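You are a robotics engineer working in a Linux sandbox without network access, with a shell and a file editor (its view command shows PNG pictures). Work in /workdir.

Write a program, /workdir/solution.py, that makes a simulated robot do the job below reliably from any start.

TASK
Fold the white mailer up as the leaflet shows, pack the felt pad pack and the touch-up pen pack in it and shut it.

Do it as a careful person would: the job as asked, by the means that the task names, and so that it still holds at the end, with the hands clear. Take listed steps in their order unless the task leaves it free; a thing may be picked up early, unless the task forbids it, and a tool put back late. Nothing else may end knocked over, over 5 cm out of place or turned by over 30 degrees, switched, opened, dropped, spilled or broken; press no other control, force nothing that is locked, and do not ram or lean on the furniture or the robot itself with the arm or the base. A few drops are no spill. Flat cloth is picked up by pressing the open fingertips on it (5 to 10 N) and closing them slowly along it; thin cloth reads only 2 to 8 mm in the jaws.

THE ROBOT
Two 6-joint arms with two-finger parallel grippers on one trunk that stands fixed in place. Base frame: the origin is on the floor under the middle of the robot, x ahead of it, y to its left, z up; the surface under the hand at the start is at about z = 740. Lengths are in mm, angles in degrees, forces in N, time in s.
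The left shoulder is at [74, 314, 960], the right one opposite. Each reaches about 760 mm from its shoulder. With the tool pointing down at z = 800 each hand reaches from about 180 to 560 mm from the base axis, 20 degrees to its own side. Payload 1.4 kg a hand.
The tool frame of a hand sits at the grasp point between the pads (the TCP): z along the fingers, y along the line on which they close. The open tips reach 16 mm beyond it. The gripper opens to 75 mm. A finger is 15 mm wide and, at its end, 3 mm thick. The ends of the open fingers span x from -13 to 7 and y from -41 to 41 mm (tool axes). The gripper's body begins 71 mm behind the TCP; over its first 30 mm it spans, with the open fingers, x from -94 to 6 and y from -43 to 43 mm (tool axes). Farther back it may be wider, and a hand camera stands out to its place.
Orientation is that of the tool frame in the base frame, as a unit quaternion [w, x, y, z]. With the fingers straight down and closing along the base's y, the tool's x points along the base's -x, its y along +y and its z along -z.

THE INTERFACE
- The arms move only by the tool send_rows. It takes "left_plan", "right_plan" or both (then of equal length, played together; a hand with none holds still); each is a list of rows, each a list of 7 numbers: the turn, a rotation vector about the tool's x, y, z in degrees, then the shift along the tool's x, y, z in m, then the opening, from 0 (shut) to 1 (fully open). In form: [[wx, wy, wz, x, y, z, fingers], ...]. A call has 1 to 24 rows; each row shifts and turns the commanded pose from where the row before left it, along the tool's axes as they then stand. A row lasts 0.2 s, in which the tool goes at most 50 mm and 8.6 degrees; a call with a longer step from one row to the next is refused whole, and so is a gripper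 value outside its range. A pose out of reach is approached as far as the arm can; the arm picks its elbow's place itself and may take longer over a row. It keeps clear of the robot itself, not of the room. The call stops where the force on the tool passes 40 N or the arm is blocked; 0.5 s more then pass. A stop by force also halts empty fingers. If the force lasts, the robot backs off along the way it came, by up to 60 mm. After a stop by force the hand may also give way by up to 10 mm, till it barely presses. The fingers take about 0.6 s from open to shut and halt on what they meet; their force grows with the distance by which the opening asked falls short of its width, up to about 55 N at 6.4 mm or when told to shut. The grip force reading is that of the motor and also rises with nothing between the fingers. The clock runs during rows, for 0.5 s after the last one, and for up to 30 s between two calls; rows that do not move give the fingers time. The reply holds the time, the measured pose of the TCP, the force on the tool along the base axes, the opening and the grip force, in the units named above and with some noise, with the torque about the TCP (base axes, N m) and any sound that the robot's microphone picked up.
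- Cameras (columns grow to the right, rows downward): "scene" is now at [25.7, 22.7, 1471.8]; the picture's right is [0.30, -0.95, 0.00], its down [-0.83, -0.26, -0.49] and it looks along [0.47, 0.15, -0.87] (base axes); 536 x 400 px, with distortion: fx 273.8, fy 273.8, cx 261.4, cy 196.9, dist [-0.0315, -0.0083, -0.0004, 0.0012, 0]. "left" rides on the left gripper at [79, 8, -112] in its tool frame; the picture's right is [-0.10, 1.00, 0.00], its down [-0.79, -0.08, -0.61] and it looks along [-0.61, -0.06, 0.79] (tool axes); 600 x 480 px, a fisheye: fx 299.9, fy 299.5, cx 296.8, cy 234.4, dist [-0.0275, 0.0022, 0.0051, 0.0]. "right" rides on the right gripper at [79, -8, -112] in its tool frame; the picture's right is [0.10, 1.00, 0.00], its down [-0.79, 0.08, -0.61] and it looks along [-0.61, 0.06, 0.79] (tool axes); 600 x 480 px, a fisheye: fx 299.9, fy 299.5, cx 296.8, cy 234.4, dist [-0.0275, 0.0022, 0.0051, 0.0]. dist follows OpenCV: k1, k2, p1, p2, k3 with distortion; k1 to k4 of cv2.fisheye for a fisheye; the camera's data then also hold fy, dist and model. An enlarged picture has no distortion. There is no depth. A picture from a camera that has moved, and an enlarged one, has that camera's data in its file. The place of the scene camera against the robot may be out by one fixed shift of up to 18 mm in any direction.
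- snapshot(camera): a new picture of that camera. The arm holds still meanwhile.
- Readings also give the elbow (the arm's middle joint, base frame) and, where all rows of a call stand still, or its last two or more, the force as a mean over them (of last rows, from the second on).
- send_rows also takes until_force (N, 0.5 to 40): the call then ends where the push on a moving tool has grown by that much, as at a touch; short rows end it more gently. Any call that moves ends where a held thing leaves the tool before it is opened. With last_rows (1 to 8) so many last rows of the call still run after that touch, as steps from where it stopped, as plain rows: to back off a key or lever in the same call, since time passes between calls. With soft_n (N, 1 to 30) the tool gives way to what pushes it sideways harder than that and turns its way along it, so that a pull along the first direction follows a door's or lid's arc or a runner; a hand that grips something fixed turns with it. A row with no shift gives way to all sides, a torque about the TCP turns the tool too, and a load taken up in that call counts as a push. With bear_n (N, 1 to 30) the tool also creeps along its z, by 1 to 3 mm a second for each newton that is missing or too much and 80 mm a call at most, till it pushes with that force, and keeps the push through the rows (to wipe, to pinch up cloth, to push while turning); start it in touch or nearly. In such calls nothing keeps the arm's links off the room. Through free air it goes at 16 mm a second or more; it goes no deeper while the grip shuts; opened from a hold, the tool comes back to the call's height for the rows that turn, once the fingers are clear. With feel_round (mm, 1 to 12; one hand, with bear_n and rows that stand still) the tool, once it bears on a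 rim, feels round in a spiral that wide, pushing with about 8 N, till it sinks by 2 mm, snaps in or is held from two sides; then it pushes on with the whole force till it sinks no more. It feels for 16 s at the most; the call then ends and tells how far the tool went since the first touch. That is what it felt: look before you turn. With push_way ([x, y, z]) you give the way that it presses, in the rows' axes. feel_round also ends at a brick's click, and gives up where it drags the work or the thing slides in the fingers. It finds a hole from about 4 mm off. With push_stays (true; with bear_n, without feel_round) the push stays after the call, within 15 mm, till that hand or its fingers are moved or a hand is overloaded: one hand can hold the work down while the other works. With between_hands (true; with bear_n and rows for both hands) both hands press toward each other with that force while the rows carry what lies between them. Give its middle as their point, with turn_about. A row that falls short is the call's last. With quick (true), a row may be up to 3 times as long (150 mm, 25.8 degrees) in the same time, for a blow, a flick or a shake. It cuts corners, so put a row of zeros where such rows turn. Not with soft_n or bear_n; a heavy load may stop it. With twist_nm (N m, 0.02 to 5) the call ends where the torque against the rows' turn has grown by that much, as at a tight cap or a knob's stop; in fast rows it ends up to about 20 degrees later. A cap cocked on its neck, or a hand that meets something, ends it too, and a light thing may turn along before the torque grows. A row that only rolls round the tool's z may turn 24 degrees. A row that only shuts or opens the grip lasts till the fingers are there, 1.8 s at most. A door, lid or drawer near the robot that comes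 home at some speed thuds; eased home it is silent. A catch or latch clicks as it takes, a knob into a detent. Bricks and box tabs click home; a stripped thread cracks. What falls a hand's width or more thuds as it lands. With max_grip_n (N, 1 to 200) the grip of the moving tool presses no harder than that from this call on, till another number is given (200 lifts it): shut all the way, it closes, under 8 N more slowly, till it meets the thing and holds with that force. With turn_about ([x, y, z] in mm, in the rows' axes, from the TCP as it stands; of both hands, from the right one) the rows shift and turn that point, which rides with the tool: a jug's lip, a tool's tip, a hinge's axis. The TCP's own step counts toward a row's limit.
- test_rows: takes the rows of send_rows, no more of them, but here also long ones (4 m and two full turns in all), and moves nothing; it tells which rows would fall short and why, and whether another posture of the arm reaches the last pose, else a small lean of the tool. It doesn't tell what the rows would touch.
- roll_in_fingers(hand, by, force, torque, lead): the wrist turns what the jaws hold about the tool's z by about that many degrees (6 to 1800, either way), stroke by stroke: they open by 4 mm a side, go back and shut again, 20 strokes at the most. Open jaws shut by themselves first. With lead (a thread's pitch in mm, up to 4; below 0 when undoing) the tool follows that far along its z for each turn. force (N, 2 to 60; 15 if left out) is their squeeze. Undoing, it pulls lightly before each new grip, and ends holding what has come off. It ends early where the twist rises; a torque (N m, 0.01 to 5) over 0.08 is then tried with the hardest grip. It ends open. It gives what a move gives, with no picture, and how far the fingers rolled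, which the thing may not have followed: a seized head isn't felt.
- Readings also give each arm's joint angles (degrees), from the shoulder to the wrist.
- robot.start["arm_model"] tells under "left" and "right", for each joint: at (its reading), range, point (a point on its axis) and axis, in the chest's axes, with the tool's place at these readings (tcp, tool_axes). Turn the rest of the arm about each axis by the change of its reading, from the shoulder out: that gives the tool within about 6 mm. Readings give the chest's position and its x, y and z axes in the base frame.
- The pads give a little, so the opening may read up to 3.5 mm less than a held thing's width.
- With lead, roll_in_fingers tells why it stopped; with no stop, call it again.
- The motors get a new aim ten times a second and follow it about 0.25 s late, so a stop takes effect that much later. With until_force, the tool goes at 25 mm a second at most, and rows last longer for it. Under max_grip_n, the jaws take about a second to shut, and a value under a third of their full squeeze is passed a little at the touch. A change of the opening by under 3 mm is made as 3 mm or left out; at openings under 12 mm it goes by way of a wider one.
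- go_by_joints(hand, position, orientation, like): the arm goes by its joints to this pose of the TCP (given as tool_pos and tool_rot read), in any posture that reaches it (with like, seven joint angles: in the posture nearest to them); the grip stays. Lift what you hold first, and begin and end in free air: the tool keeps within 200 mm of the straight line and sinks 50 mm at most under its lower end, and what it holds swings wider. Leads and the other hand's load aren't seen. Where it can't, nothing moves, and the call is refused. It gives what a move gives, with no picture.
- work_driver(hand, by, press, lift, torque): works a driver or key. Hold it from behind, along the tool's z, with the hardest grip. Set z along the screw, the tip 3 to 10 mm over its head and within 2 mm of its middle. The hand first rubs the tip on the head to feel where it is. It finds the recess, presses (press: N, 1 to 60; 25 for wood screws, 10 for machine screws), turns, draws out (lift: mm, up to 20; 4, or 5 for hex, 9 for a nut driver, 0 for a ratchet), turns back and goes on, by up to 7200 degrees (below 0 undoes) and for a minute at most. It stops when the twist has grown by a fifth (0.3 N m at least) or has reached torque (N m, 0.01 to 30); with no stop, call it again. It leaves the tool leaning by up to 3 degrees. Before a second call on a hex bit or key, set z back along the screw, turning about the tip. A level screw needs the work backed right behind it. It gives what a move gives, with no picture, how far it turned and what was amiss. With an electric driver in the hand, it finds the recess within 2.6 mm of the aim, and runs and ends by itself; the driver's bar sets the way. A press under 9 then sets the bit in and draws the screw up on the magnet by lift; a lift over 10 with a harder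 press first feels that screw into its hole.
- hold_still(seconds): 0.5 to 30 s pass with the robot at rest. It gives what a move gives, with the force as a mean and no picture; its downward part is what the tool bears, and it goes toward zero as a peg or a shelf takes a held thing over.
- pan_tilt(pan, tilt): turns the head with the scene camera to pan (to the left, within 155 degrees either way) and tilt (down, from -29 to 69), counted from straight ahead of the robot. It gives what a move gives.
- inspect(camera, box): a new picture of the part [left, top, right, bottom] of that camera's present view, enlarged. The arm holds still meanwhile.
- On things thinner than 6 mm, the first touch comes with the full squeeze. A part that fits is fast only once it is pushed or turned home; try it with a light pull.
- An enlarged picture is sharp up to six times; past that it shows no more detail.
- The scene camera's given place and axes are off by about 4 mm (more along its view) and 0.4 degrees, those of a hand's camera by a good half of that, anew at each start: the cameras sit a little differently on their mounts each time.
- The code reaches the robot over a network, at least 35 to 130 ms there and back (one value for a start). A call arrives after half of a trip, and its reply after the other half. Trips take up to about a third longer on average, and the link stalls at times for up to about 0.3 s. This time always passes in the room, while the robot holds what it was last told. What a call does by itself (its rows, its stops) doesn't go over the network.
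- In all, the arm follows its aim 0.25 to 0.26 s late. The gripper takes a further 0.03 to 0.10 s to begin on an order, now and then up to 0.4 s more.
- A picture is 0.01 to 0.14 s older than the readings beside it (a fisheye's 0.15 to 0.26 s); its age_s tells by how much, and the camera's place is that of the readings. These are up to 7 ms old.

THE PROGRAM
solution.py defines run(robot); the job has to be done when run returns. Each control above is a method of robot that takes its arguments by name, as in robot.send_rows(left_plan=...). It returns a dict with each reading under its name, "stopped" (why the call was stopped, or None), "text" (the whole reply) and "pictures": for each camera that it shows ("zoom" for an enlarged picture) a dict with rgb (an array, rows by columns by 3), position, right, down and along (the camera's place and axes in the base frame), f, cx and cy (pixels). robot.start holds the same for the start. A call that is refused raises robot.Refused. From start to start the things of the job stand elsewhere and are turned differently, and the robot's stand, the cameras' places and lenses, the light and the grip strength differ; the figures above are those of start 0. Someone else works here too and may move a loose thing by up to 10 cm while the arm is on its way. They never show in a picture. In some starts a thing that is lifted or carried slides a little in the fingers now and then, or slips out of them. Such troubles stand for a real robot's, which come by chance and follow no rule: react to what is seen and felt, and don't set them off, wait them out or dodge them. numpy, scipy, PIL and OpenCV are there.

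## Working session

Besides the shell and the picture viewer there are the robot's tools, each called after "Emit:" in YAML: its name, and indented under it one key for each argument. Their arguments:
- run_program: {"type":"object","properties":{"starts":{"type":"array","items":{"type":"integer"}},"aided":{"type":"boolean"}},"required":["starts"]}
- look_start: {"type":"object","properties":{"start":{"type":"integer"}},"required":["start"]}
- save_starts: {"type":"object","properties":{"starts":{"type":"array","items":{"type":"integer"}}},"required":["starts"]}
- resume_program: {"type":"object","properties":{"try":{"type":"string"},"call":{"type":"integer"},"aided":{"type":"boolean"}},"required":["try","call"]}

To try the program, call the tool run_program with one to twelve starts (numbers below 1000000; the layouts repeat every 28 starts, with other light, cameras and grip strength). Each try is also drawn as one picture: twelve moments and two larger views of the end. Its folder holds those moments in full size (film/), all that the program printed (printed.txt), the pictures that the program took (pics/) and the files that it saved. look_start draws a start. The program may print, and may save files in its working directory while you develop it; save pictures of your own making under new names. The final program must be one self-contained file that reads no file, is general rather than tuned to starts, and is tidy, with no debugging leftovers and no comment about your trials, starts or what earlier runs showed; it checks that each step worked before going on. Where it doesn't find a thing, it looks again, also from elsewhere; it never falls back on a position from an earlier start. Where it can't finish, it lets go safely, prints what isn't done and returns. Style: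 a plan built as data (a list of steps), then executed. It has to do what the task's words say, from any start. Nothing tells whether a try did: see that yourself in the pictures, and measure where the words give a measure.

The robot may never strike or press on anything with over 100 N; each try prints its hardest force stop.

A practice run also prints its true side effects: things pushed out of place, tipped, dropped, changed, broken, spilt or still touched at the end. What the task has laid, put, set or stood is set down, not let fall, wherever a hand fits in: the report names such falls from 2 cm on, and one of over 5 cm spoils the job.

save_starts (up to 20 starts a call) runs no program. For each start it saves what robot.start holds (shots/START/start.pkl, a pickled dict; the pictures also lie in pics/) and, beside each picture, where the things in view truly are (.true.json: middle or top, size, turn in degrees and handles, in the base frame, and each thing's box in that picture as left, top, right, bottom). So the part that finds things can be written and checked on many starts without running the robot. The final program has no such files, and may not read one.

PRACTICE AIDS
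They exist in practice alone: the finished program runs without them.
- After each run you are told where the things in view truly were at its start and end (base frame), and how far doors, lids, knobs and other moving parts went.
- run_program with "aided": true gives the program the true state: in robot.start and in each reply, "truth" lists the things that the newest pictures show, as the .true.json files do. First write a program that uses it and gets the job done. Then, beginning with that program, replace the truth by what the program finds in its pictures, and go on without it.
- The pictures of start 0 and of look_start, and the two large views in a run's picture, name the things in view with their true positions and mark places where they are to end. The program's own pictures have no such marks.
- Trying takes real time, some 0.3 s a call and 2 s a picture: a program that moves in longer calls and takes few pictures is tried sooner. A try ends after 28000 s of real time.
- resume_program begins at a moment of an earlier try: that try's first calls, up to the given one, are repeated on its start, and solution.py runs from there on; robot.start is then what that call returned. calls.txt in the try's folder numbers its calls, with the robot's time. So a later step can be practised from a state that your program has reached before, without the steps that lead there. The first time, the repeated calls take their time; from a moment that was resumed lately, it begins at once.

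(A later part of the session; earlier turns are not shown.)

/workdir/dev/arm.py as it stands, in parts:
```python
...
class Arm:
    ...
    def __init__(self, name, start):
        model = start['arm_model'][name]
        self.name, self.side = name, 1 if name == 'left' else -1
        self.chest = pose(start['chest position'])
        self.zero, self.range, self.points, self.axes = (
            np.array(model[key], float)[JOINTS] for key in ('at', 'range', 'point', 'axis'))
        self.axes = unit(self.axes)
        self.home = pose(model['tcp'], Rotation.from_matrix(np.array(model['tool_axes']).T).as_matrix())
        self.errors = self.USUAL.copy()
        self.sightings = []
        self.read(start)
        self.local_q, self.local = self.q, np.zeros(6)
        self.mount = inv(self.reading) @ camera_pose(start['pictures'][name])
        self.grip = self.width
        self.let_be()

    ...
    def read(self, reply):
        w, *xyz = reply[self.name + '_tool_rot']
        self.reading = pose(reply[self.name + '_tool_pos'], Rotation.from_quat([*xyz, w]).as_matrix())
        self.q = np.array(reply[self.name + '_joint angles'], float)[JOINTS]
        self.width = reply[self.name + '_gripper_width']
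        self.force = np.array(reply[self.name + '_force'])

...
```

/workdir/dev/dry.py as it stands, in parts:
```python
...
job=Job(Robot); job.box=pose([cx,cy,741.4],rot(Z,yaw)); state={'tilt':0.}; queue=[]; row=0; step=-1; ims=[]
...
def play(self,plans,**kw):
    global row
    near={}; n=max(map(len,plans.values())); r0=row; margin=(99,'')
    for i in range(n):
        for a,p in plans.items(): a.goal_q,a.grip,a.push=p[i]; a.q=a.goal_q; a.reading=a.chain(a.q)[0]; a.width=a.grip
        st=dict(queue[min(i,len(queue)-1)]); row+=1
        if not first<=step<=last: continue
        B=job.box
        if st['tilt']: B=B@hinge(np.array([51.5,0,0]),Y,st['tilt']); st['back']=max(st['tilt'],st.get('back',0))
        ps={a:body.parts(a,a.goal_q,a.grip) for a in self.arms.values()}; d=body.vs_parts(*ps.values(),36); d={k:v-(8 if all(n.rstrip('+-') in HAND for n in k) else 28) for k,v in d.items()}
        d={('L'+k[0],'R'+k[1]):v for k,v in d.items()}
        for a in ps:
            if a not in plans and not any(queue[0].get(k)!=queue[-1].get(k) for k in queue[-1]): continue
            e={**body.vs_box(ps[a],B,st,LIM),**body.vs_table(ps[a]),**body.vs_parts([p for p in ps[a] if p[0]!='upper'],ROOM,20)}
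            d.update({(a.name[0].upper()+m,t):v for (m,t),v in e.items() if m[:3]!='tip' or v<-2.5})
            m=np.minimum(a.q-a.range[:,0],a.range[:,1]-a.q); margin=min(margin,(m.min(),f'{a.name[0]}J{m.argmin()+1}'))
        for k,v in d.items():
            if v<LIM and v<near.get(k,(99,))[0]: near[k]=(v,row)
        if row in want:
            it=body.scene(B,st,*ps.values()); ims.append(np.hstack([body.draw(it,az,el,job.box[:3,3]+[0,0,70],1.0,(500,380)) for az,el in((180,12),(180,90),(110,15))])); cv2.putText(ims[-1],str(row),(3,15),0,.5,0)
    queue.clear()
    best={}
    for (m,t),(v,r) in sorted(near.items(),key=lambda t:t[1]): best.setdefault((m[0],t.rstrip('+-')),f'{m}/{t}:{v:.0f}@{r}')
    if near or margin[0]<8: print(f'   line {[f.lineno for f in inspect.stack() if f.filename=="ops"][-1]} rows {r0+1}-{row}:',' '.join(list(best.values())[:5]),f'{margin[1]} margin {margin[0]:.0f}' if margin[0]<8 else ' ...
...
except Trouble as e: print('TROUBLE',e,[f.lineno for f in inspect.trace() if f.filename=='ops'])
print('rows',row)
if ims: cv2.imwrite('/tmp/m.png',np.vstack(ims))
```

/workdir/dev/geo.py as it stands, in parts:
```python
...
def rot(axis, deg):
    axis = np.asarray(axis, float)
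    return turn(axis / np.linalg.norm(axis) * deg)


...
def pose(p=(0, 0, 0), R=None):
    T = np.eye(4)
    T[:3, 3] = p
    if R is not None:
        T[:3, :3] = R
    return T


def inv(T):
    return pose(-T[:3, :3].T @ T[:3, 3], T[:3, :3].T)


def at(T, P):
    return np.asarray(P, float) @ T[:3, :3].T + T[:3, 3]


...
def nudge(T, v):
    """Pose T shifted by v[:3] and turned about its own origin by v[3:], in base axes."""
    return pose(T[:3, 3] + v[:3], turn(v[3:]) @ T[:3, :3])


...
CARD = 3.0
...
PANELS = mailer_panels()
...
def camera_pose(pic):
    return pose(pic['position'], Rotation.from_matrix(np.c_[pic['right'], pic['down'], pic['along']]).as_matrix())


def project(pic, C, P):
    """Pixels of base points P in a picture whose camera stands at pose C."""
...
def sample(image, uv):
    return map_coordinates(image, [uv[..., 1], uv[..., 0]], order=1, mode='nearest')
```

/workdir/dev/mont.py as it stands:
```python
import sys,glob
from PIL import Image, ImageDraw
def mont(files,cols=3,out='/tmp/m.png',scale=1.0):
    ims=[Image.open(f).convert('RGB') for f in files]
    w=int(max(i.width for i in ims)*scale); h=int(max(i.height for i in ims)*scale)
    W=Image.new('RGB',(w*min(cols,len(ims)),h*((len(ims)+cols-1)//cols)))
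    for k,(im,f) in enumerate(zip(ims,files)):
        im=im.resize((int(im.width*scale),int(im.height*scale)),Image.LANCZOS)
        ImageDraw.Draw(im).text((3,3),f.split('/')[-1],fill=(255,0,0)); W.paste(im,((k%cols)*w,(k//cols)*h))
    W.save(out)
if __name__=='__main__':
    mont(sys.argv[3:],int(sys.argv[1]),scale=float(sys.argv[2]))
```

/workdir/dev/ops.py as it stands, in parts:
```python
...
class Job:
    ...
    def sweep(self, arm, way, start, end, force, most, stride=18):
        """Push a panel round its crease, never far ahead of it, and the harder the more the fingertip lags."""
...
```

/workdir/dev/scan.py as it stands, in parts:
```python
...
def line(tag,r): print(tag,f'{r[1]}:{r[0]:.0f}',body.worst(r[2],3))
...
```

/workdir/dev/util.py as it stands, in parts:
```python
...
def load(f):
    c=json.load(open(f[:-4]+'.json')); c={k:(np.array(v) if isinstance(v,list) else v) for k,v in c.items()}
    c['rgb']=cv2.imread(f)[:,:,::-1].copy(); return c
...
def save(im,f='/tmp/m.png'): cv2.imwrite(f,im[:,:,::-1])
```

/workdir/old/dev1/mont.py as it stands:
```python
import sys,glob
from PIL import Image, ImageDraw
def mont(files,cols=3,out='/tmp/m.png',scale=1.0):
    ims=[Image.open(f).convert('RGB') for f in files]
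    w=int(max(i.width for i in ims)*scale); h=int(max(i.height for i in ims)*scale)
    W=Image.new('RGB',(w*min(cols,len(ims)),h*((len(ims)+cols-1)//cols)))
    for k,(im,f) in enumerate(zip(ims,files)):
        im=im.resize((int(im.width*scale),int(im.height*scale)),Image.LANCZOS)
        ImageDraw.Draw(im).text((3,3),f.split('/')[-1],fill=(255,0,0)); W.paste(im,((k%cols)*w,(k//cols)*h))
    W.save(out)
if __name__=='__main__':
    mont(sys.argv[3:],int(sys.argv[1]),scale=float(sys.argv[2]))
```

Emit:
resume_program:
  try: "053_start6"
  call: 252
  aided: true

```text
start 6: the program ran to its end; ended at 544 s after 27 calls; force stops 0; side effects: none; picture: runs/055_start6/film.png
truly, at the start (base frame, mm): white mailer middle [450.0, -18.0, 741.0], turned -83.0 degrees; felt pad pack middle [523.0, -311.0, 748.0], turned -80.0 degrees; white mailer inside top [454.0, -18.0, 743.0], turned -83.0 degrees; touch-up pen pack middle [541.0, 303.0, 748.0], turned -81.0 degrees; white mailer right front ear middle [385.0, -139.0, 741.0], turned to -0.0 degrees (shut 90.0, open 0.0); white mailer front wall middle [370.0, -28.0, 741.0], turned to 0.0 degrees (shut 90.0, open 0.0); white mailer right outer wall middle [464.0, -140.0, 741.0], turned to -0.0 degrees (shut 90.0, open 0.0); white mailer right wall top middle [468.0, -172.0, 741.0], turned to -0.0 degrees (shut 90.0, open 0.0); white mailer right inner wall middle [472.0, -203.0, 741.0], turned to -0.0 degrees (shut 90.0, open 0.0); white mailer left front ear middle [359.0, 84.0, 741.0], turned to -0.0 degrees (shut 90.0, open 0.0); white mailer right back ear middle [542.0, -121.0, 741.0], turned to 0.0 degrees (shut 90.0, open 0.0); white mailer back wall middle [530.0, -9.0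, 741.0], turned to -0.0 degrees (shut 90.0, open 0.0); white mailer left outer wall middle [436.0, 103.0, 741.0], turned to -0.0 degrees (shut 90.0, open 0.0); white mailer left wall top middle [432.0, 135.0, 741.0], turned to -0.0 degrees (shut 90.0, open 0.0); white mailer left back ear middle [516.0, 102.0, 741.0], turned to 0.0 degrees (shut 90.0, open 0.0); white mailer right lid wing middle [621.0, -102.0, 741.0], turned to 0.0 degrees (shut 90.0, open 0.0)
truly, at the end (base frame, mm): white mailer middle [453.0, -27.0, 741.0], turned -82.0 degrees; felt pad pack middle [523.0, -311.0, 748.0], turned -80.0 degrees; touch-up pen pack middle [541.0, 303.0, 748.0], turned -81.0 degrees; white mailer lid middle [453.0, -27.0, 797.0], turned to 91.3 degrees (shut 90.0, open 0.0); white mailer right wall top middle [466.0, -116.0, 800.0], turned to 80.4 degrees (shut 90.0, open 0.0); white mailer left wall top middle [440.0, 62.0, 800.0], turned to 81.9 degrees (shut 90.0, open 0.0); white mailer front wall middle [402.0, -35.0, 770.0], turned to 89.2 degrees (shut 90.0, open 0.0); white mailer tuck flap middle [405.0, -34.0, 769.0], turned to 88.3 degrees (shut 90.0, open 0.0); white mailer left lid wing middle [442.0, 53.0, 776.0], turned to 93.6 degrees (shut 90.0, open 0.0); white mailer left front ear middle [411.0, 58.0, 769.0], turned to 89.4 degrees (shut 90.0, open 0.0); white mailer left inner wall middle [440.0, 58.0, 772.0], turned to 97.3 degrees (shut 90.0, open 0.0); white mailer right lid wing middle [466.0, -106.0, 776.0], turned to 95.1 degrees (shut 90.0, open 0.0); white mailer right inner wall middle [466.0, -113.0, 772.0], turned to 98.8 degrees (shut 90.0, open 0.0); white mailer right outer wall middle [467.0, -120.0, 771.0], turned to 89.6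 degrees (shut 90.0, open 0.0); white mailer left outer wall middle [439.0, 65.0, 771.0], turned to 89.6 degrees (shut 90.0, open 0.0); white mailer back wall middle [503.0, -20.0, 771.0], turned to 91.3 degrees (shut 90.0, open 0.0)
truly, parts that move: white mailer right front ear turns from 90 (shut) to 0 (open) degrees: -0 at the start, -0 to 89.4 on the way, 89.4 at the end; white mailer front wall turns from 90 (shut) to 0 (open) degrees: 0 at the start, 0 to 89.9 on the way, 89.2 at the end; white mailer right outer wall turns from 90 (shut) to 0 (open) degrees: -0 at the start, -0 to 89.6 on the way, 89.6 at the end; white mailer right wall top turns from 90 (shut) to 0 (open) degrees: -0 at the start, -0 to 80.4 on the way, 80.4 at the end; white mailer right inner wall turns from 90 (shut) to 0 (open) degrees: -0 at the start, -0 to 98.8 on the way, 98.8 at the end; white mailer left front ear turns from 90 (shut) to 0 (open) degrees: -0 at the start, -0 to 89.5 on the way, 89.4 at the end; white mailer right back ear turns from 90 (shut) to 0 (open) degrees: 0 at the start, 0 to 0 on the way, 0 at the end; white mailer back wall turns from 90 (shut) to 0 (open) degrees: -0 at the start, -0 to 91.3 on the way, 91.3 at the end
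== 14 shut_lid ['left'] call 252
  254 wedge: back=90 front=90 li=97 lo=90 lt=82 lw=94 lid=3 ri=99 ro=90 rt=80 rw=95 tuck=115 @462,-28,741 y7 t0 | l[ 30.5  25.4 143.1]F[1. 0. 2.]w39
  257 lid 16 f=[-1.  0. -4.] lag=[-0.5 -1.2  4. ]: back=91 lid=8 tuck=121 | l[ 18.9  26.1 134.5]F[0. 1. 2.]w36
  258 lid 26 f=[-1.1  0.  -4. ] lag=[-3.6 -1.2  3.2]: lfe=89 lid=15 tuck=125 @461,-28,741 | l[ 10.7  26.1 127.2]F[ 3. -0.  4.]w35
    259 {'stopped in row 4 (left hand)': 'the held thing left the tool; the commanded pose is now the measured one'}
  260 lid 36 f=[-1.6  0.  -4. ] lag=[0.4 0.2 2.3]: lid=24 tuck=126 @456,-30,741 | l[ -3.   24.7 118.8]F[0. 1. 4.]w35
  261 lid 45 f=[-1.5  0.  -4. ] lag=[2.1 0.6 1.2]: lid=33 tuck=127 @454,-30,741 | l[-11.9  24.3 110.4]F[2. 1. 5.]w35
  262 lid 53 f=[-1.2  0.  -4. ] lag=[5.9 0.4 1.2]: lid=46 tuck=126 | l[-20.5  24.5 101.2]F[ 3. -1.  6.]w35
  263 lid 60 f=[-0.3  0.  -4. ] lag=[ 5.9 -0.4 -0.9]: lid=52 tuck=121 | l[-23.4  25.3  94.7]F[-2.  1.  7.]w38
  264 lid 66 f=[ 0.5  0.  -4.3] lag=[ 4.6 -1.2 -1.3]: lfe=90 lid=59 tuck=118 @456,-30,741 | l[-23.   26.2  87.5]F[-2. -0.  7.]w42
  266 lid 71 f=[ 1.2  0.  -4.6] lag=[ 3.7 -0.5  0.6]: lid=68 tuck=104 @462,-31,741 | l[-21.3  25.4  79.1]F[-2. -0.  5.]w49
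  267 open: lid=69 @455,-28,741 y8 | l[-35.   26.3  77.8]F[ 2. -1.  1.]w64
  269 down: front=89 lfe=89 lid=84 tuck=95 | l[-38.6  26.1  64. ]F[ 2. -0.  5.]w64
  270 press: lid=91 tuck=88 @454,-27,741 | l[-40.4  27.8  58.6]F[ 0. -0.  7.]w64
  271 press:  | l[-41.   29.5  56.3]F[-2.  2. 15.]w64
  272 press:  | l[-41.3  32.5  53.8]F[-1.  1. 21.]w64
  273 ease: @453,-27,741 | l[-43.6  28.7  61. ]F[ 3. -1.  1.]w64
  274 ease:  | l[-43.7  27.5  71.2]F[ 2. -0. -0.]w64
  look [453.  -27.3] front=89 back=89 lid=91 tuck=88 lfe=89 lbe=89 lw=94 lo=90 lt=82 li=97 rfe=89 rbe=89 rw=95 ro=90 rt=80 ri=99
== end call 279
```

```bash
cd /workdir; cp dev/ops.py old/ops_run55.py
python3 dev/mont.py 2 0.9 $(ls runs/055*/pics/*zoom.png | tail -1) $(ls runs/055*/pics/*zoom.png | tail -5 | head -1)
```

```text
(no output)
```

View /tmp/m.png

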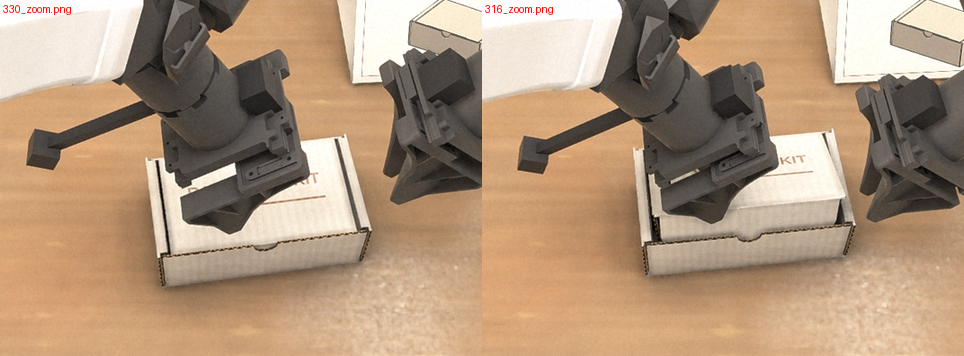

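```bash
cd /workdir/dev; cat > t.py <<'E'
import pickle,json,numpy as np,cv2
from geo import *
ims=[]
for s in range(14):
    st=pickle.load(open(f'../shots/{s}/start.pkl','rb')); pic=st['pictures']['scene']; C=camera_pose(pic)
    Yg,Xg=np.meshgrid(np.arange(700,-700,-4.),np.arange(900,100,-4.))
    uv=project(pic,C,np.stack([Xg,Yg,np.full_like(Xg,740)],-1)).astype('f4')
    im=cv2.remap(pic['rgb'],uv[...,0],uv[...,1],cv2.INTER_LINEAR)
    for x in (300,500,700): cv2.line(im,(0,(900-x)//4),(6,(900-x)//4),(255,0,0))
    cv2.putText(im,str(s),(8,14),0,.5,(255,0,0),2); ims.append(im)
    th={t['name']:t for c in('scene','left','right') for t in (lambda j:j if isinstance(j,list) else j.get('things',j))(json.load(open(f'../shots/{s}/pics/000_{c}.true.json')))}
    print(s,*[f"{k.split()[0]}{np.round(t.get('centre',t.get('middle'))).astype(int).tolist()} {t['yaw']+(90 if k=='white mailer' else 0):.0f}" for k,t in th.items() if k in('white mailer','felt pad pack','touch-up pen pack')],st['chest position'])
ims+=[ims[0]*0]*2
cv2.imwrite('/tmp/m.png',np.vstack([np.hstack(ims[i:i+4]) for i in range(0,16,4)])[:,:,::-1])
E
python3 t.py
```

```text
0 white[427, 117, 741] 20 felt[539, -166, 748] 150 touch-up[549, 361, 748] 42 [0.0, 0.0, 959.9]
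1 white[542, 71, 741] 232 felt[510, -299, 748] 133 touch-up[498, 348, 748] 124 [0.1, -0.0, 959.8]
2 white[473, 109, 741] 243 felt[327, -202, 748] 114 touch-up[601, 351, 748] -141 [0.0, 0.0, 960.0]
3 white[491, -15, 741] 0 felt[324, -464, 748] 105 touch-up[476, 286, 748] -143 [0.0, -0.2, 959.8]
4 white[335, 17, 741] 114 felt[380, -391, 748] 9 touch-up[485, 346, 748] 169 [-0.0, 0.0, 959.9]
5 white[447, 50, 741] 112 felt[486, -395, 748] 175 touch-up[675, 276, 748] 46 [0.1, 0.1, 960.0]
6 white[450, -18, 741] 7 felt[523, -311, 748] -80 touch-up[541, 303, 748] -81 [-0.1, -0.2, 960.0]
7 white[498, 96, 741] 213 felt[422, -271, 748] -177 touch-up[623, 360, 748] -136 [0.1, -0.1, 960.0]
8 white[368, -78, 741] 20 felt[332, -386, 748] -94 touch-up[351, 264, 748] 157 [0.0, -0.2, 960.1]
9 white[406, 30, 741] 124 felt[514, -190, 748] -66 touch-up[343, 349, 748] 40 [0.0, 0.1, 960.0]
10 white[428, 120, 741] 248 felt[365, -318, 748] -48 touch-up[378, 398, 748] 151 [-0.0, 0.0, 960.1]
11 white[454, 28, 741] 26 felt[450, -252, 748] -102 touch-up[579, 401, 748] 61 [-0.0, 0.2, 960.1]
12 white[414, 41, 741] -20 felt[382, -352, 748] -107 touch-up[535, 360, 748] 144 [-0.0, 0.1, 960.1]
13 white[454, 77, 741] 11 felt[354, -207, 748] 121 touch-up[402, 353, 748] -169 [-0.1, 0.2, 960.0]
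```

View /tmp/m.png

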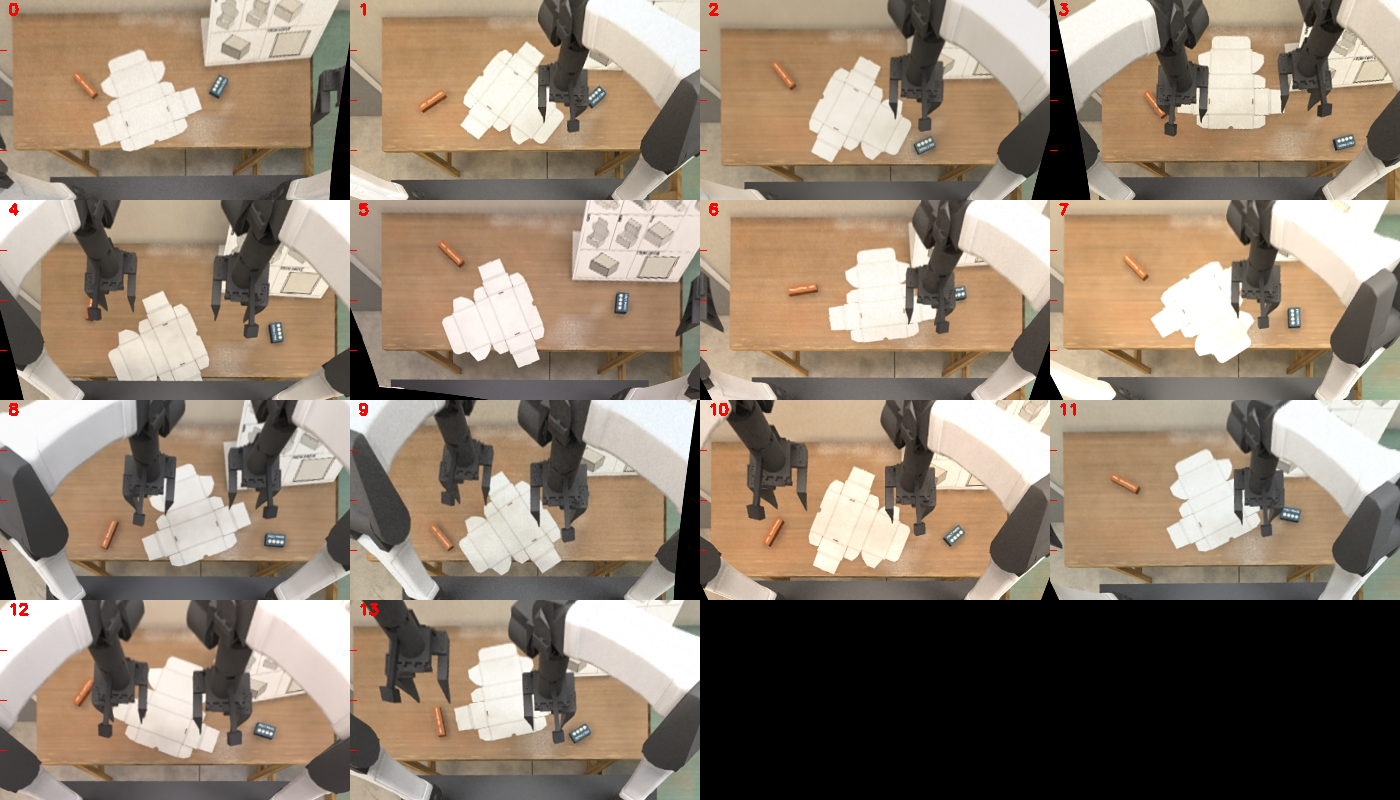

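```bash
cd /workdir/dev; python3 - <<'E'
s=open('dry.py').read()
s=s.replace("        d={('L'+k[0]","        for a in ps:\n            for m,h,F in ps[a]:\n                P=at(inv(job.box)@F,h.P); LOW.append(np.c_[P,np.full(len(P),step)][P[:,2]<26])\n        d={('L'+k[0]")
s=s.replace("ims=[]\n","ims=[]; LOW=[]\n",1).replace("print('rows',row)","print('rows',row); np.save('/tmp/low.npy',np.concatenate(LOW+[np.zeros((0,4))]))")
open('dry.py','w').write(s)
E
for p in "425 20 0" "425 90 0" "455 20 0" "455 90 0"; do echo $p; python3 dry.py 0 14 $p l:0 | grep -E 'TROUBLE|margin|leaflet|chest|plate|table|L[a-z0-9+-]*/R' | grep -v 'tip./table' | cut -c1-150; done; python3 - <<'E'
import numpy as np
P=np.load('/tmp/low.npy')
for st in np.unique(P[:,3]):
    Q=P[P[:,3]==st]
    for sg in(1,-1):
        R=Q[Q[:,1]*sg>170]
        if len(R): print(int(st),sg,'x',R[:,0].min().round(),R[:,0].max().round(),'y',(R[:,1]*sg).max().round(),'zmin',R[:,2].min().round(), 'x beyond 240:',[(v[:,0].min().round(),v[:,0].max().round(),v[:,2].min().round()) for v in[R[R[:,1]*sg>240]] if len(v)])
E
```

```text
425 20 0
   line 234 rows 948-957: Lm5/Rm5:-3@956 
   line 237 rows 958-961: Lm5/Rm5:-9@959 Ltip+/left outer:-7@959 Ltip+/left top:-6@959 Ltip+/left front ear:-4@958 Lfinger+/left inner:-2@959 
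   line 239 rows 962-966: Ltip+/left front ear:-6@962 Ltip+/left outer:-5@962 Ltip+/left top:-5@962 Lm5/Rm5:-5@962 Ltip-/left inner:-5@962 
   line 243 rows 967-974: Lm5/Rm5:-7@971 Ltip+/left outer:-7@971 Ltip+/left top:-7@971 Ltip+/left front ear:-6@967 Ltip-/left inner:-4@967 
   line 243 rows 975-979: Lm5/Rm5:-7@975 Ltip+/left outer:-7@975 Ltip+/left top:-7@975 Ltip+/left front ear:-5@975 Lfinger-/left inner:-3@975 
   line 243 rows 980-984: Lm5/Rm5:-7@980 Ltip+/left outer:-7@980 Ltip+/left top:-7@980 Ltip+/left front ear:-5@980 Lfinger-/left inner:-3@980 
   line 247 rows 985-990: Lm5/Rm5:-7@985 Ltip+/left outer:-7@985 Ltip+/left top:-7@985 Ltip+/left front ear:-5@985 Lfinger-/left inner:-3@985 
   line 248 rows 991-1000: Lm5/Rm5:-7@991 
   line 200 rows 1003-1015: Lm5/Rm5:-8@1015 
   line 234 rows 1158-1167: Lm5/Rm5:-5@1166 
   line 237 rows 1168-1171: Lm5/Rm5:-11@1169 Rtip-/right outer:-6@1169 Rtip-/right top:-6@1169 Rtip-/right front ear:-4@1168 Rfinger-/right inner:-2@1
   line 239 rows 1172-1176: Lm5/Rm5:-8@1172 Rtip-/right front ear:-6@1172 Rtip-/right outer:-5@1172 Rtip-/right top:-5@1172 Rtip+/right inner:-5@1172 
   line 243 rows 1177-1184: Lm5/Rm5:-9@1181 Rtip-/right outer:-7@1181 Rtip-/right top:-7@1181 Rtip-/right front ear:-6@1177 Rtip+/right inner:-4@1177 
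   line 243 rows 1185-1189: Lm5/Rm5:-9@1185 Rtip-/right outer:-7@1185 Rtip-/right top:-7@1185 Rtip-/right front ear:-5@1185 Rfinger+/right inner:-3@11
   line 243 rows 1190-1194: Lm5/Rm5:-9@1190 Rtip-/right outer:-7@1190 Rtip-/right top:-7@1190 Rtip-/right front ear:-5@1190 Rfinger+/right inner:-3@11
   line 247 rows 1195-1200: Lm5/Rm5:-9@1195 Rtip-/right outer:-7@1195 Rtip-/right top:-7@1195 Rtip-/right front ear:-5@1195 Rfinger+/right inner:-3@11
   line 248 rows 1201-1210: Lm5/Rm5:-8@1201 
425 90 0
   line 169 rows 661-672:  lJ6 margin 7
   line 237 rows 1172-1175: Rtip-/right outer:-6@1173 Rtip-/right top:-6@1173 Rtip-/right front ear:-4@1172 Lm5/Rm5:-4@1173 Rfinger-/right inner:-2@11
   line 239 rows 1176-1180: Rtip-/right front ear:-6@1176 Rtip-/right outer:-6@1176 Rtip-/right top:-6@1176 Rtip+/right inner:-4@1176 Lm5/Rm5:-1@1176 
   line 243 rows 1181-1188: Rtip-/right outer:-7@1185 Rtip-/right top:-7@1185 Rtip-/right front ear:-6@1181 Rtip+/right inner:-4@1181 Lm5/Rm5:-2@1185 
   line 243 rows 1189-1193: Rtip-/right outer:-7@1189 Rtip-/right top:-7@1189 Rtip-/right front ear:-5@1189 Rfinger+/right inner:-3@1189 Lm5/Rm5:-2@11
   line 243 rows 1194-1198: Rtip-/right outer:-7@1194 Rtip-/right top:-7@1194 Rtip-/right front ear:-5@1194 Rfinger+/right inner:-3@1194 Lm5/Rm5:-2@11
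   line 247 rows 1199-1204: Rtip-/right outer:-7@1199 Rtip-/right top:-7@1199 Rtip-/right front ear:-5@1199 Rfinger+/right inner:-3@1199 Lm5/Rm5:-2@11
   line 248 rows 1205-1214: Lm5/Rm5:-2@1205 
455 20 0
   line 237 rows 959-962: Ltip+/left outer:-7@960 Ltip+/left top:-6@960 Lm5/Rm5:-5@960 Ltip+/left front ear:-4@959 Lfinger+/left inner:-2@960 
   line 239 rows 963-967: Ltip+/left front ear:-6@963 Ltip+/left outer:-5@963 Ltip+/left top:-5@963 Ltip-/left inner:-5@963 Lm5/Rm5:-1@963 
   line 243 rows 968-975: Ltip+/left outer:-7@972 Ltip+/left top:-7@972 Ltip+/left front ear:-6@968 Ltip-/left inner:-4@968 Lm5/Rm5:-3@972 
   line 243 rows 976-980: Ltip+/left outer:-7@976 Ltip+/left top:-7@976 Ltip+/left front ear:-5@976 Lfinger-/left inner:-3@976 Lm5/Rm5:-3@976 
   line 243 rows 981-985: Ltip+/left outer:-7@981 Ltip+/left top:-7@981 Ltip+/left front ear:-5@981 Lfinger-/left inner:-3@981 Lm5/Rm5:-3@981 
   line 247 rows 986-991: Ltip+/left outer:-7@986 Ltip+/left top:-7@986 Ltip+/left front ear:-5@986 Lfinger-/left inner:-3@986 Lm5/Rm5:-3@986 
   line 248 rows 992-1001: Lm5/Rm5:-3@992 
   line 200 rows 1004-1016: Lm5/Rm5:-3@1016 
   line 234 rows 1159-1168: Lm5/Rm5:-0@1167 
   line 237 rows 1169-1172: Rtip-/right outer:-6@1170 Lm5/Rm5:-6@1170 Rtip-/right top:-6@1170 Rtip-/right front ear:-4@1169 Rfinger-/right inner:-2@11
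   line 239 rows 1173-1177: Rtip-/right front ear:-6@1173 Rtip-/right outer:-5@1173 Rtip-/right top:-5@1173 Rtip+/right inner:-5@1173 Lm5/Rm5:-3@1173 
   line 243 rows 1178-1185: Rtip-/right outer:-7@1182 Rtip-/right top:-7@1182 Rtip-/right front ear:-6@1178 Lm5/Rm5:-5@1182 Rtip+/right inner:-4@1178 
   line 243 rows 1186-1190: Rtip-/right outer:-7@1186 Rtip-/right top:-7@1186 Rtip-/right front ear:-5@1186 Lm5/Rm5:-5@1186 Rfinger+/right inner:-3@11
   line 243 rows 1191-1195: Rtip-/right outer:-7@1191 Rtip-/right top:-7@1191 Rtip-/right front ear:-5@1191 Lm5/Rm5:-5@1191 Rfinger+/right inner:-3@11
   line 247 rows 1196-1201: Rtip-/right outer:-7@1196 Rtip-/right top:-7@1196 Rtip-/right front ear:-5@1196 Lm5/Rm5:-5@1196 Rfinger+/right inner:-3@11
   line 248 rows 1202-1211: Lm5/Rm5:-4@1202 
455 90 0
   line 237 rows 1172-1175: Rtip-/right outer:-6@1173 Rtip-/right top:-6@1173 Rtip-/right front ear:-4@1172 Rfinger-/right inner:-2@1173 Lm5/Rm5:-1@11
2 1 x 106.0 232.0 y 293.0 zmin 11.0 x beyond 240: [(np.float64(106.0), np.float64(211.0), np.float64(12.0))]
2 -1 x -82.0 16.0 y 263.0 zmin 15.0 x beyond 240: [(np.float64(-82.0), np.float64(-82.0), np.float64(25.0))]
3 -1 x -82.0 85.0 y 314.0 zmin 15.0 x beyond 240: [(np.float64(-82.0), np.float64(85.0), np.float64(25.0))]
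4 1 x 7.0 85.0 y 314.0 zmin 25.0 x beyond 240: [(np.float64(7.0), np.float64(85.0), np.float64(25.0))]
6 1 x -39.0 -11.0 y 231.0 zmin -2.0 x beyond 240: []
7 1 x -54.0 8.0 y 336.0 zmin 4.0 x beyond 240: [(np.float64(-54.0), np.float64(7.0), np.float64(11.0))]
8 -1 x -39.0 -11.0 y 231.0 zmin -2.0 x beyond 240: []
9 -1 x -54.0 8.0 y 336.0 zmin 4.0 x beyond 240: [(np.float64(-54.0), np.float64(7.0), np.float64(11.0))]
```

```bash
cd /workdir/dev; python3 - <<'E'
import json,pickle,numpy as np,cv2
from geo import *
j=json.load(open('../shots/0/pics/000_scene.true.json'))
for t in j:
    if 'wall' not in t['name'] and 'ear' not in t['name'] and 'wing' not in t['name']: print(t)
ims=[]
for s in (0,5,7,11,10,2):
    st=pickle.load(open(f'../shots/{s}/start.pkl','rb')); col=[]
    for nm in('felt pad pack','touch-up pen pack'):
        best=None
        for c in('left','right','scene'):
            for t in json.load(open(f'../shots/{s}/pics/000_{c}.true.json')):
                if t['name']==nm:
                    l,tp,r,b=t['box']; a=(r-l)*(b-tp)
                    if best is None or a>best[0]: best=(a,c,t['box'])
        l,tp,r,b=best[2]; cx,cy,h=(l+r)/2,(tp+b)/2,max(r-l,b-tp)*.7
        col.append(cv2.resize(cv2.getRectSubPix(st['pictures'][best[1]]['rgb'],(int(2*h),int(2*h)),(cx,cy)),(200,200),interpolation=cv2.INTER_CUBIC))
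    ims.append(np.vstack(col))
cv2.imwrite('/tmp/m.png',np.hstack(ims)[:,:,::-1])
E
```

```text
Traceback (most recent call last):
  File "<stdin>", line 5, in <module>
TypeError: string indices must be integers, not 'str'
```

View /tmp/m.png

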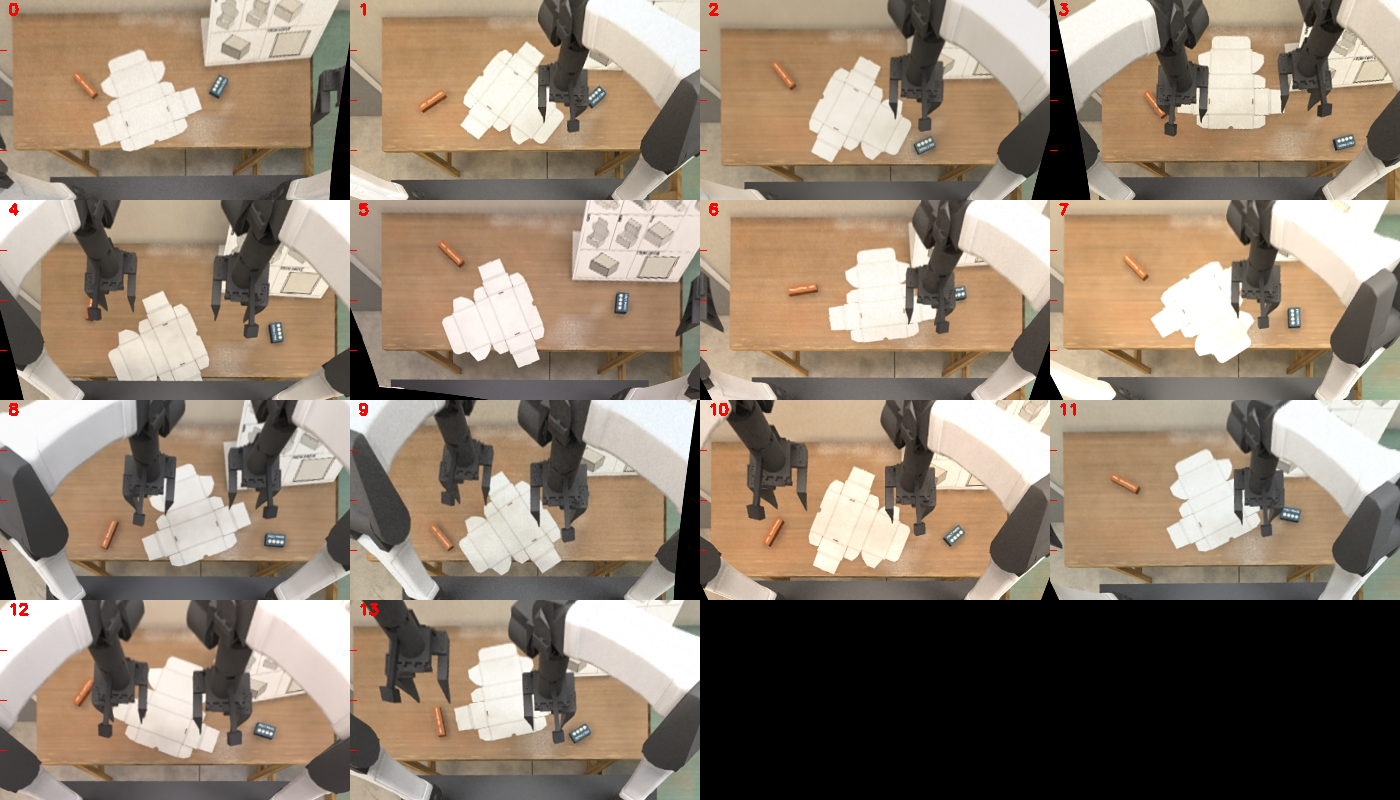

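```bash
cd /workdir/dev; python3 - <<'E'
import json,pickle,numpy as np,cv2
from geo import *
J=lambda s,c:json.load(open(f'../shots/{s}/pics/000_{c}.true.json'))['things']
for t in J(0,'scene'):
    if not any(w in t['name'] for w in('wall','ear','wing','lid','tuck')): print(t)
ims=[]
for s in (0,5,7,11,10,2):
    st=pickle.load(open(f'../shots/{s}/start.pkl','rb')); col=[]
    for nm in('felt pad pack','touch-up pen pack'):
        best=None
        for c in('left','right','scene'):
            for t in J(s,c):
                if t['name']==nm:
                    l,tp,r,b=t['box']; a=(r-l)*(b-tp)
                    if best is None or a>best[0]: best=(a,c,t['box'])
        l,tp,r,b=best[2]; cx,cy,h=(l+r)/2,(tp+b)/2,max(r-l,b-tp)*.7
        col.append(cv2.resize(cv2.getRectSubPix(st['pictures'][best[1]]['rgb'],(int(2*h),int(2*h)),(cx,cy)),(200,200),interpolation=cv2.INTER_CUBIC))
    ims.append(np.vstack(col))
cv2.imwrite('/tmp/m2.png',np.hstack(ims)[:,:,::-1])
E
```

```text
{'name': 'white mailer', 'centre': [427.0, 117.0, 741.0], 'size': [186.0, 103.0, 3.0], 'yaw': -70.0, 'tilt': 0, 'foot_top_z': [740.0, 743.0], 'box': [244, 180, 307, 211]}
{'name': 'felt pad pack', 'centre': [539.0, -166.0, 748.0], 'size': [75.0, 45.0, 17.0], 'yaw': 150.0, 'tilt': 0, 'foot_top_z': [740.0, 757.0], 'box': [358, 174, 385, 201]}
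{'name': 'white mailer inside', 'top': [431.0, 118.0, 743.0], 'size': [142.0, 76.0], 'yaw': -70.0}
{'name': 'touch-up pen pack', 'centre': [549.0, 361.0, 748.0], 'size': [115.0, 28.0, 17.0], 'yaw': 42.0, 'tilt': 0, 'foot_top_z': [740.0, 757.0], 'box': [205, 132, 225, 161]}Traceback (most recent call last):
  File "<stdin>", line 14, in <module>
KeyError: 'box'
```

```bash
cd /workdir/dev; python3 - <<'E'
import json,pickle,numpy as np,cv2
from geo import *
J=lambda s,c:json.load(open(f'../shots/{s}/pics/000_{c}.true.json'))['things']
ims=[]
for s in (0,5,7,11,10,2):
    st=pickle.load(open(f'../shots/{s}/start.pkl','rb')); col=[]
    for nm in('felt pad pack','touch-up pen pack'):
        best=None
        for c in('left','right','scene'):
            for t in J(s,c):
                if t['name']==nm and 'box' in t:
                    l,tp,r,b=t['box']; a=(r-l)*(b-tp)
                    if best is None or a>best[0]: best=(a,c,t['box'])
        l,tp,r,b=best[2]; cx,cy,h=(l+r)/2,(tp+b)/2,max(r-l,b-tp)*.7
        col.append(cv2.resize(cv2.getRectSubPix(st['pictures'][best[1]]['rgb'],(int(2*h),int(2*h)),(cx,cy)),(200,200),interpolation=cv2.INTER_CUBIC))
    ims.append(np.vstack(col))
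cv2.imwrite('/tmp/m.png',np.hstack(ims)[:,:,::-1])
E
```

```text
(no output)
```

View /tmp/m.png

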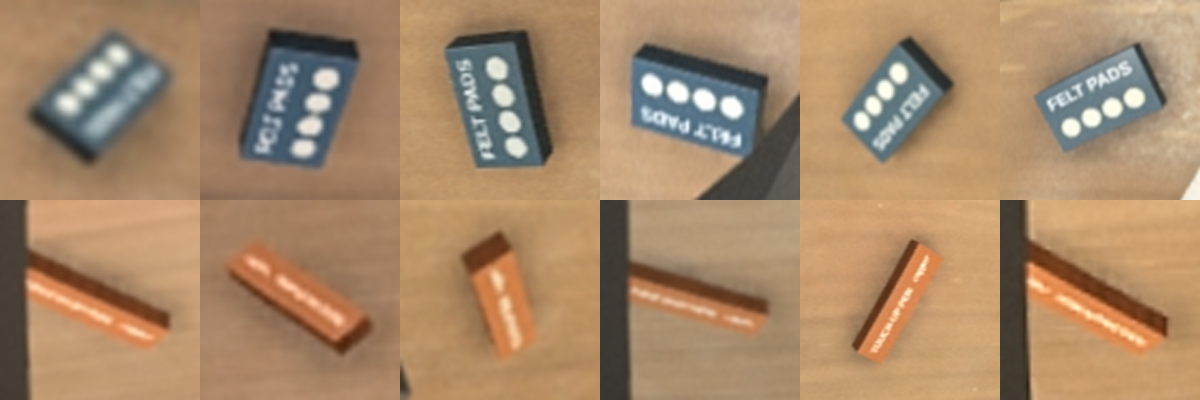

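```bash
cd /workdir/dev; cat > see.py <<'E'


# ---------------------------------------------------------------- seeing
TABLE = 740.0
FLOOR = TABLE + 1.4
PACKS = {'felt pad pack': np.array([75., 45, 17]), 'pen pack': np.array([115., 28, 17])}


def on_table(x, y, yaw=0., z=FLOOR):
    return pose([x, y, z], rot(Z, yaw))


def heading(T):
    return np.degrees(np.arctan2(T[1, 0], T[0, 0]))


def slid(T, v):
    """Pose T shifted by v[:2] and turned by v[2] on the table."""
    return nudge(T, [v[0], v[1], 0, 0, 0, v[2]])


class View:
    """A picture, with its colours measured against those of the table top."""

    def __init__(self, pic, camera, wood=None):
        self.pic, self.camera = pic, camera
        rgb = cv2.GaussianBlur(pic['rgb'].astype('f4'), (0, 0), .7)
        r, g, b = rgb.reshape(-1, 3)[::7].T
        self.wood = np.median(rgb.reshape(-1, 3)[::7][(r > 90) & (b < .72 * r) & (g > .66 * r)], 0) if wood is None else wood
        self.r, self.g, self.b = np.moveaxis(rgb / self.wood, -1, 0)
        self.card = self.b - .7 * self.r
        hand = (self.r < .55) & (self.b > 1.4 * self.r) & (self.b < 2.6 * self.r)
        self.hidden = cv2.dilate(cv2.erode(hand.astype('u1'), np.ones((9, 9))), np.ones((17, 17))).astype('f4')

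    def pixels(self, P):
        return project(self.pic, self.camera, P)

    def shows(self, uv):
        inside = (uv > 3).all(-1) & (uv < np.array(self.r.shape[::-1]) - 4).all(-1)
        return inside & (sample(self.hidden, uv) < .1)

    def tint(self, name):
        """How much each pixel looks like this pack, from 0 to 1."""
        if name == 'pen pack':
            return np.clip((1 - (self.g + .03) / (self.r + .03)) / .22, 0, 1)
        return np.clip((self.b / (self.r + .02) - 2.1) / 1, 0, 1)

    def from_above(self, image, z, step):
        """The image as a map of the level z: rows run along x, columns along y."""
        x, y = np.arange(100, 900., step), np.arange(-640, 640., step)
        uv = self.pixels(np.stack(np.broadcast_arrays(x[:, None], y, z), -1)).astype('f4')
        return cv2.remap(image.astype('f4'), uv[..., 0], uv[..., 1], cv2.INTER_LINEAR), x, y


def best_match(chart, x, y, polygons, yaws, margin):
    """Where on a chart the shape made of these polygons is filled best and its surroundings least."""
    step = x[1] - x[0]
    half = int((max(np.hypot(*p.T).max() for p in polygons) + margin) / step) + 1
    chart = cv2.copyMakeBorder(chart, half, half, half, half, cv2.BORDER_CONSTANT, value=0)
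    best = (-np.inf, None)
    for yaw in yaws:
        shape = np.zeros((2 * half + 1,) * 2, 'u1')
        for p in polygons:
            cv2.fillPoly(shape, [((p @ rot(Z, yaw)[:2, :2].T / step + half)[:, ::-1] * 16).astype('i4')], 1, shift=4)
        rim = cv2.dilate(shape, np.ones((int(margin / step) * 2 + 1,) * 2)) - shape
        score = cv2.matchTemplate(chart, (shape / shape.sum() - rim / rim.sum()).astype('f4'), cv2.TM_CCORR)
        i, j = np.unravel_index(score.argmax(), score.shape)
        if score[i, j] > best[0]:
            best = score[i, j], (x[i], y[j], yaw)
    return best


def spot_blank(view):
    """Rough pose of the flat blank anywhere on the table, or None."""
    chart, x, y = view.from_above(np.clip((view.b - 1.25) / .45, 0, 1), TABLE + CARD, 4.)
    score, place = best_match(chart, x, y, [p[3] for p in PANELS.values()], range(0, 360, 3), 16)
    return on_table(*place) if score > .55 else None


def spot_pack(view, name):
    """Rough pose of a pack anywhere on the table, or None."""
    size = PACKS[name]
    chart, x, y = view.from_above(view.tint(name), TABLE + .7 * size[2], 3.)
    chart = cv2.morphologyEx(chart, cv2.MORPH_CLOSE, np.ones((5, 5)))
    score, place = best_match(chart, x, y, [rectangle(size[:2] + 4)], range(0, 180, 6), 12)
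    return on_table(*place, TABLE + size[2] / 2) if score > .45 else None


def rectangle(size):
    return np.array([(-1, -1), (1, -1), (1, 1), (-1, 1)]) * size / 2


def spot_table_edge(view):
    """How far ahead of the robot the table top begins."""
    chart, x, y = view.from_above(view.r * (view.b < 1.25 * view.r), TABLE, 2.)
    level = np.percentile(chart[:, np.abs(y) < 480], 70, axis=1)
    top = level > .85 * np.median(level[(x > 360) & (x < 460)])
    return x[np.argmax(np.convolve(top, np.ones(25), 'valid') == 25)]


def spot_leaflet(view, blank, edge):
    """The near left corner of the leaflet's stand, or None."""
    chart, x, y = view.from_above((view.b > 1.3) & (view.b > 1.45 * view.r), TABLE, 3.)
    chart = (chart > .5) & (x[:, None] > edge + 150) & (x[:, None] < edge + 500) & (y < 100) & (y > -400)
    covered = np.zeros(chart.shape, 'u1')
    for panel in PANELS.values():
        outline = at(blank, np.c_[panel[3], np.zeros(len(panel[3]))])[:, :2]
        cv2.fillPoly(covered, [((outline - [x[0], y[0]]) / 3)[:, ::-1].round().astype('i4')], 1)
    chart = cv2.morphologyEx(chart.astype('u1'), cv2.MORPH_CLOSE, np.ones((3, 3))) > cv2.dilate(covered, np.ones((7, 7)))
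    _, labels, stats, _ = cv2.connectedComponentsWithStats(cv2.morphologyEx(chart.astype('u1'), cv2.MORPH_OPEN, np.ones((5, 5))))
    if len(stats) < 2 or stats[1:, 4].max() < 600:
        return None
    i, j = np.nonzero(labels == 1 + stats[1:, 4].argmax())
    near = np.percentile(x[i], 1)
    return np.array([near, np.percentile(y[j][x[i] < near + 50], 99.5)])
E
cat > t.py <<'E'
import pickle,json,time,numpy as np,cv2
exec(open('geo.py').read()); X,Y,Z=np.eye(3); exec(open('see.py').read())
J=lambda s,c:json.load(open(f'../shots/{s}/pics/000_{c}.true.json'))['things']
np.set_printoptions(precision=0,suppress=True)
for s in range(14):
    pic=pickle.load(open(f'../shots/{s}/start.pkl','rb'))['pictures']['scene']; t0=time.time()
    v=View(pic,camera_pose(pic)); th={t['name']:t for c in('left','right','scene') for t in J(s,c)}
    def err(T,n,p=360,o=0): return None if T is None else np.r_[T[:2,3]-th[n]['centre'][:2],(heading(T)-th[n]['yaw']-o+p/2)%p-p/2]
    B=spot_blank(v); e=spot_table_edge(v)
    print(s,v.wood,err(B,'white mailer',360,90),err(spot_pack(v,'felt pad pack'),'felt pad pack',180),err(spot_pack(v,'pen pack'),'touch-up pen pack',180),e,spot_leaflet(v,B if B is not None else on_table(0,0),e),round(time.time()-t0,1))
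E
python3 t.py
```

```text
0 [170. 134.  98.] [ 9. -5.  1.] None [ 4. -5.  0.] 310.0 [ 649. -118.] 0.4
1 [182. 144. 103.] [-6. 21. -1.] None [-8. 17.  2.] 302.0 [ 628. -235.] 0.4
2 [171. 135.  98.] [-9.  7.  0.] None [-12.   8.  -3.] 246.0 [ 592. -274.] 0.3
3 [170. 133.  95.] [ 5. -9.  0.] None [-1. -8. -1.] 260.0 None 0.3
4 [169. 133.  98.] [-7. -9.  0.] None None 196.0 None 0.3
5 [168. 131. 101.] [ 1. 18. -1.] None [-2. 14.  2.] 304.0 [ 589. -193.] 0.4
6 [193. 150. 108.] [ -2. -10.  -1.] None [ -6. -16.   3.] 302.0 [ 643. -331.] 0.3
7 [209. 164. 117.] [2. 0. 0.] None [-1. -7. -2.] 310.0 [ 610. -211.] 0.3
8 [165. 133. 103.] [ 8. -6.  1.] None [10. -4. -1.] 262.0 None 0.3
9 [172. 139. 105.] [  6. -18.  -1.] None [  3. -20.   2.] 262.0 [ 604. -247.] 0.3
10 [196. 149. 106.] [-8.  4. -2.] None [-8.  3. -1.] 198.0 [ 550. -244.] 0.3
11 [174. 143. 109.] [-14.  -4.   1.] None [-20.  -6.  -1.] 240.0 [ 574. -235.] 0.3
12 [177. 137. 104.] [-6.  3. -1.] None [-6. -1.  6.] 248.0 [ 508. -328.] 0.4
13 [175. 140. 105.] [ 10. -13.   1.] None [  7. -15.   1.] 268.0 [ 595. -196.] 0.3
```

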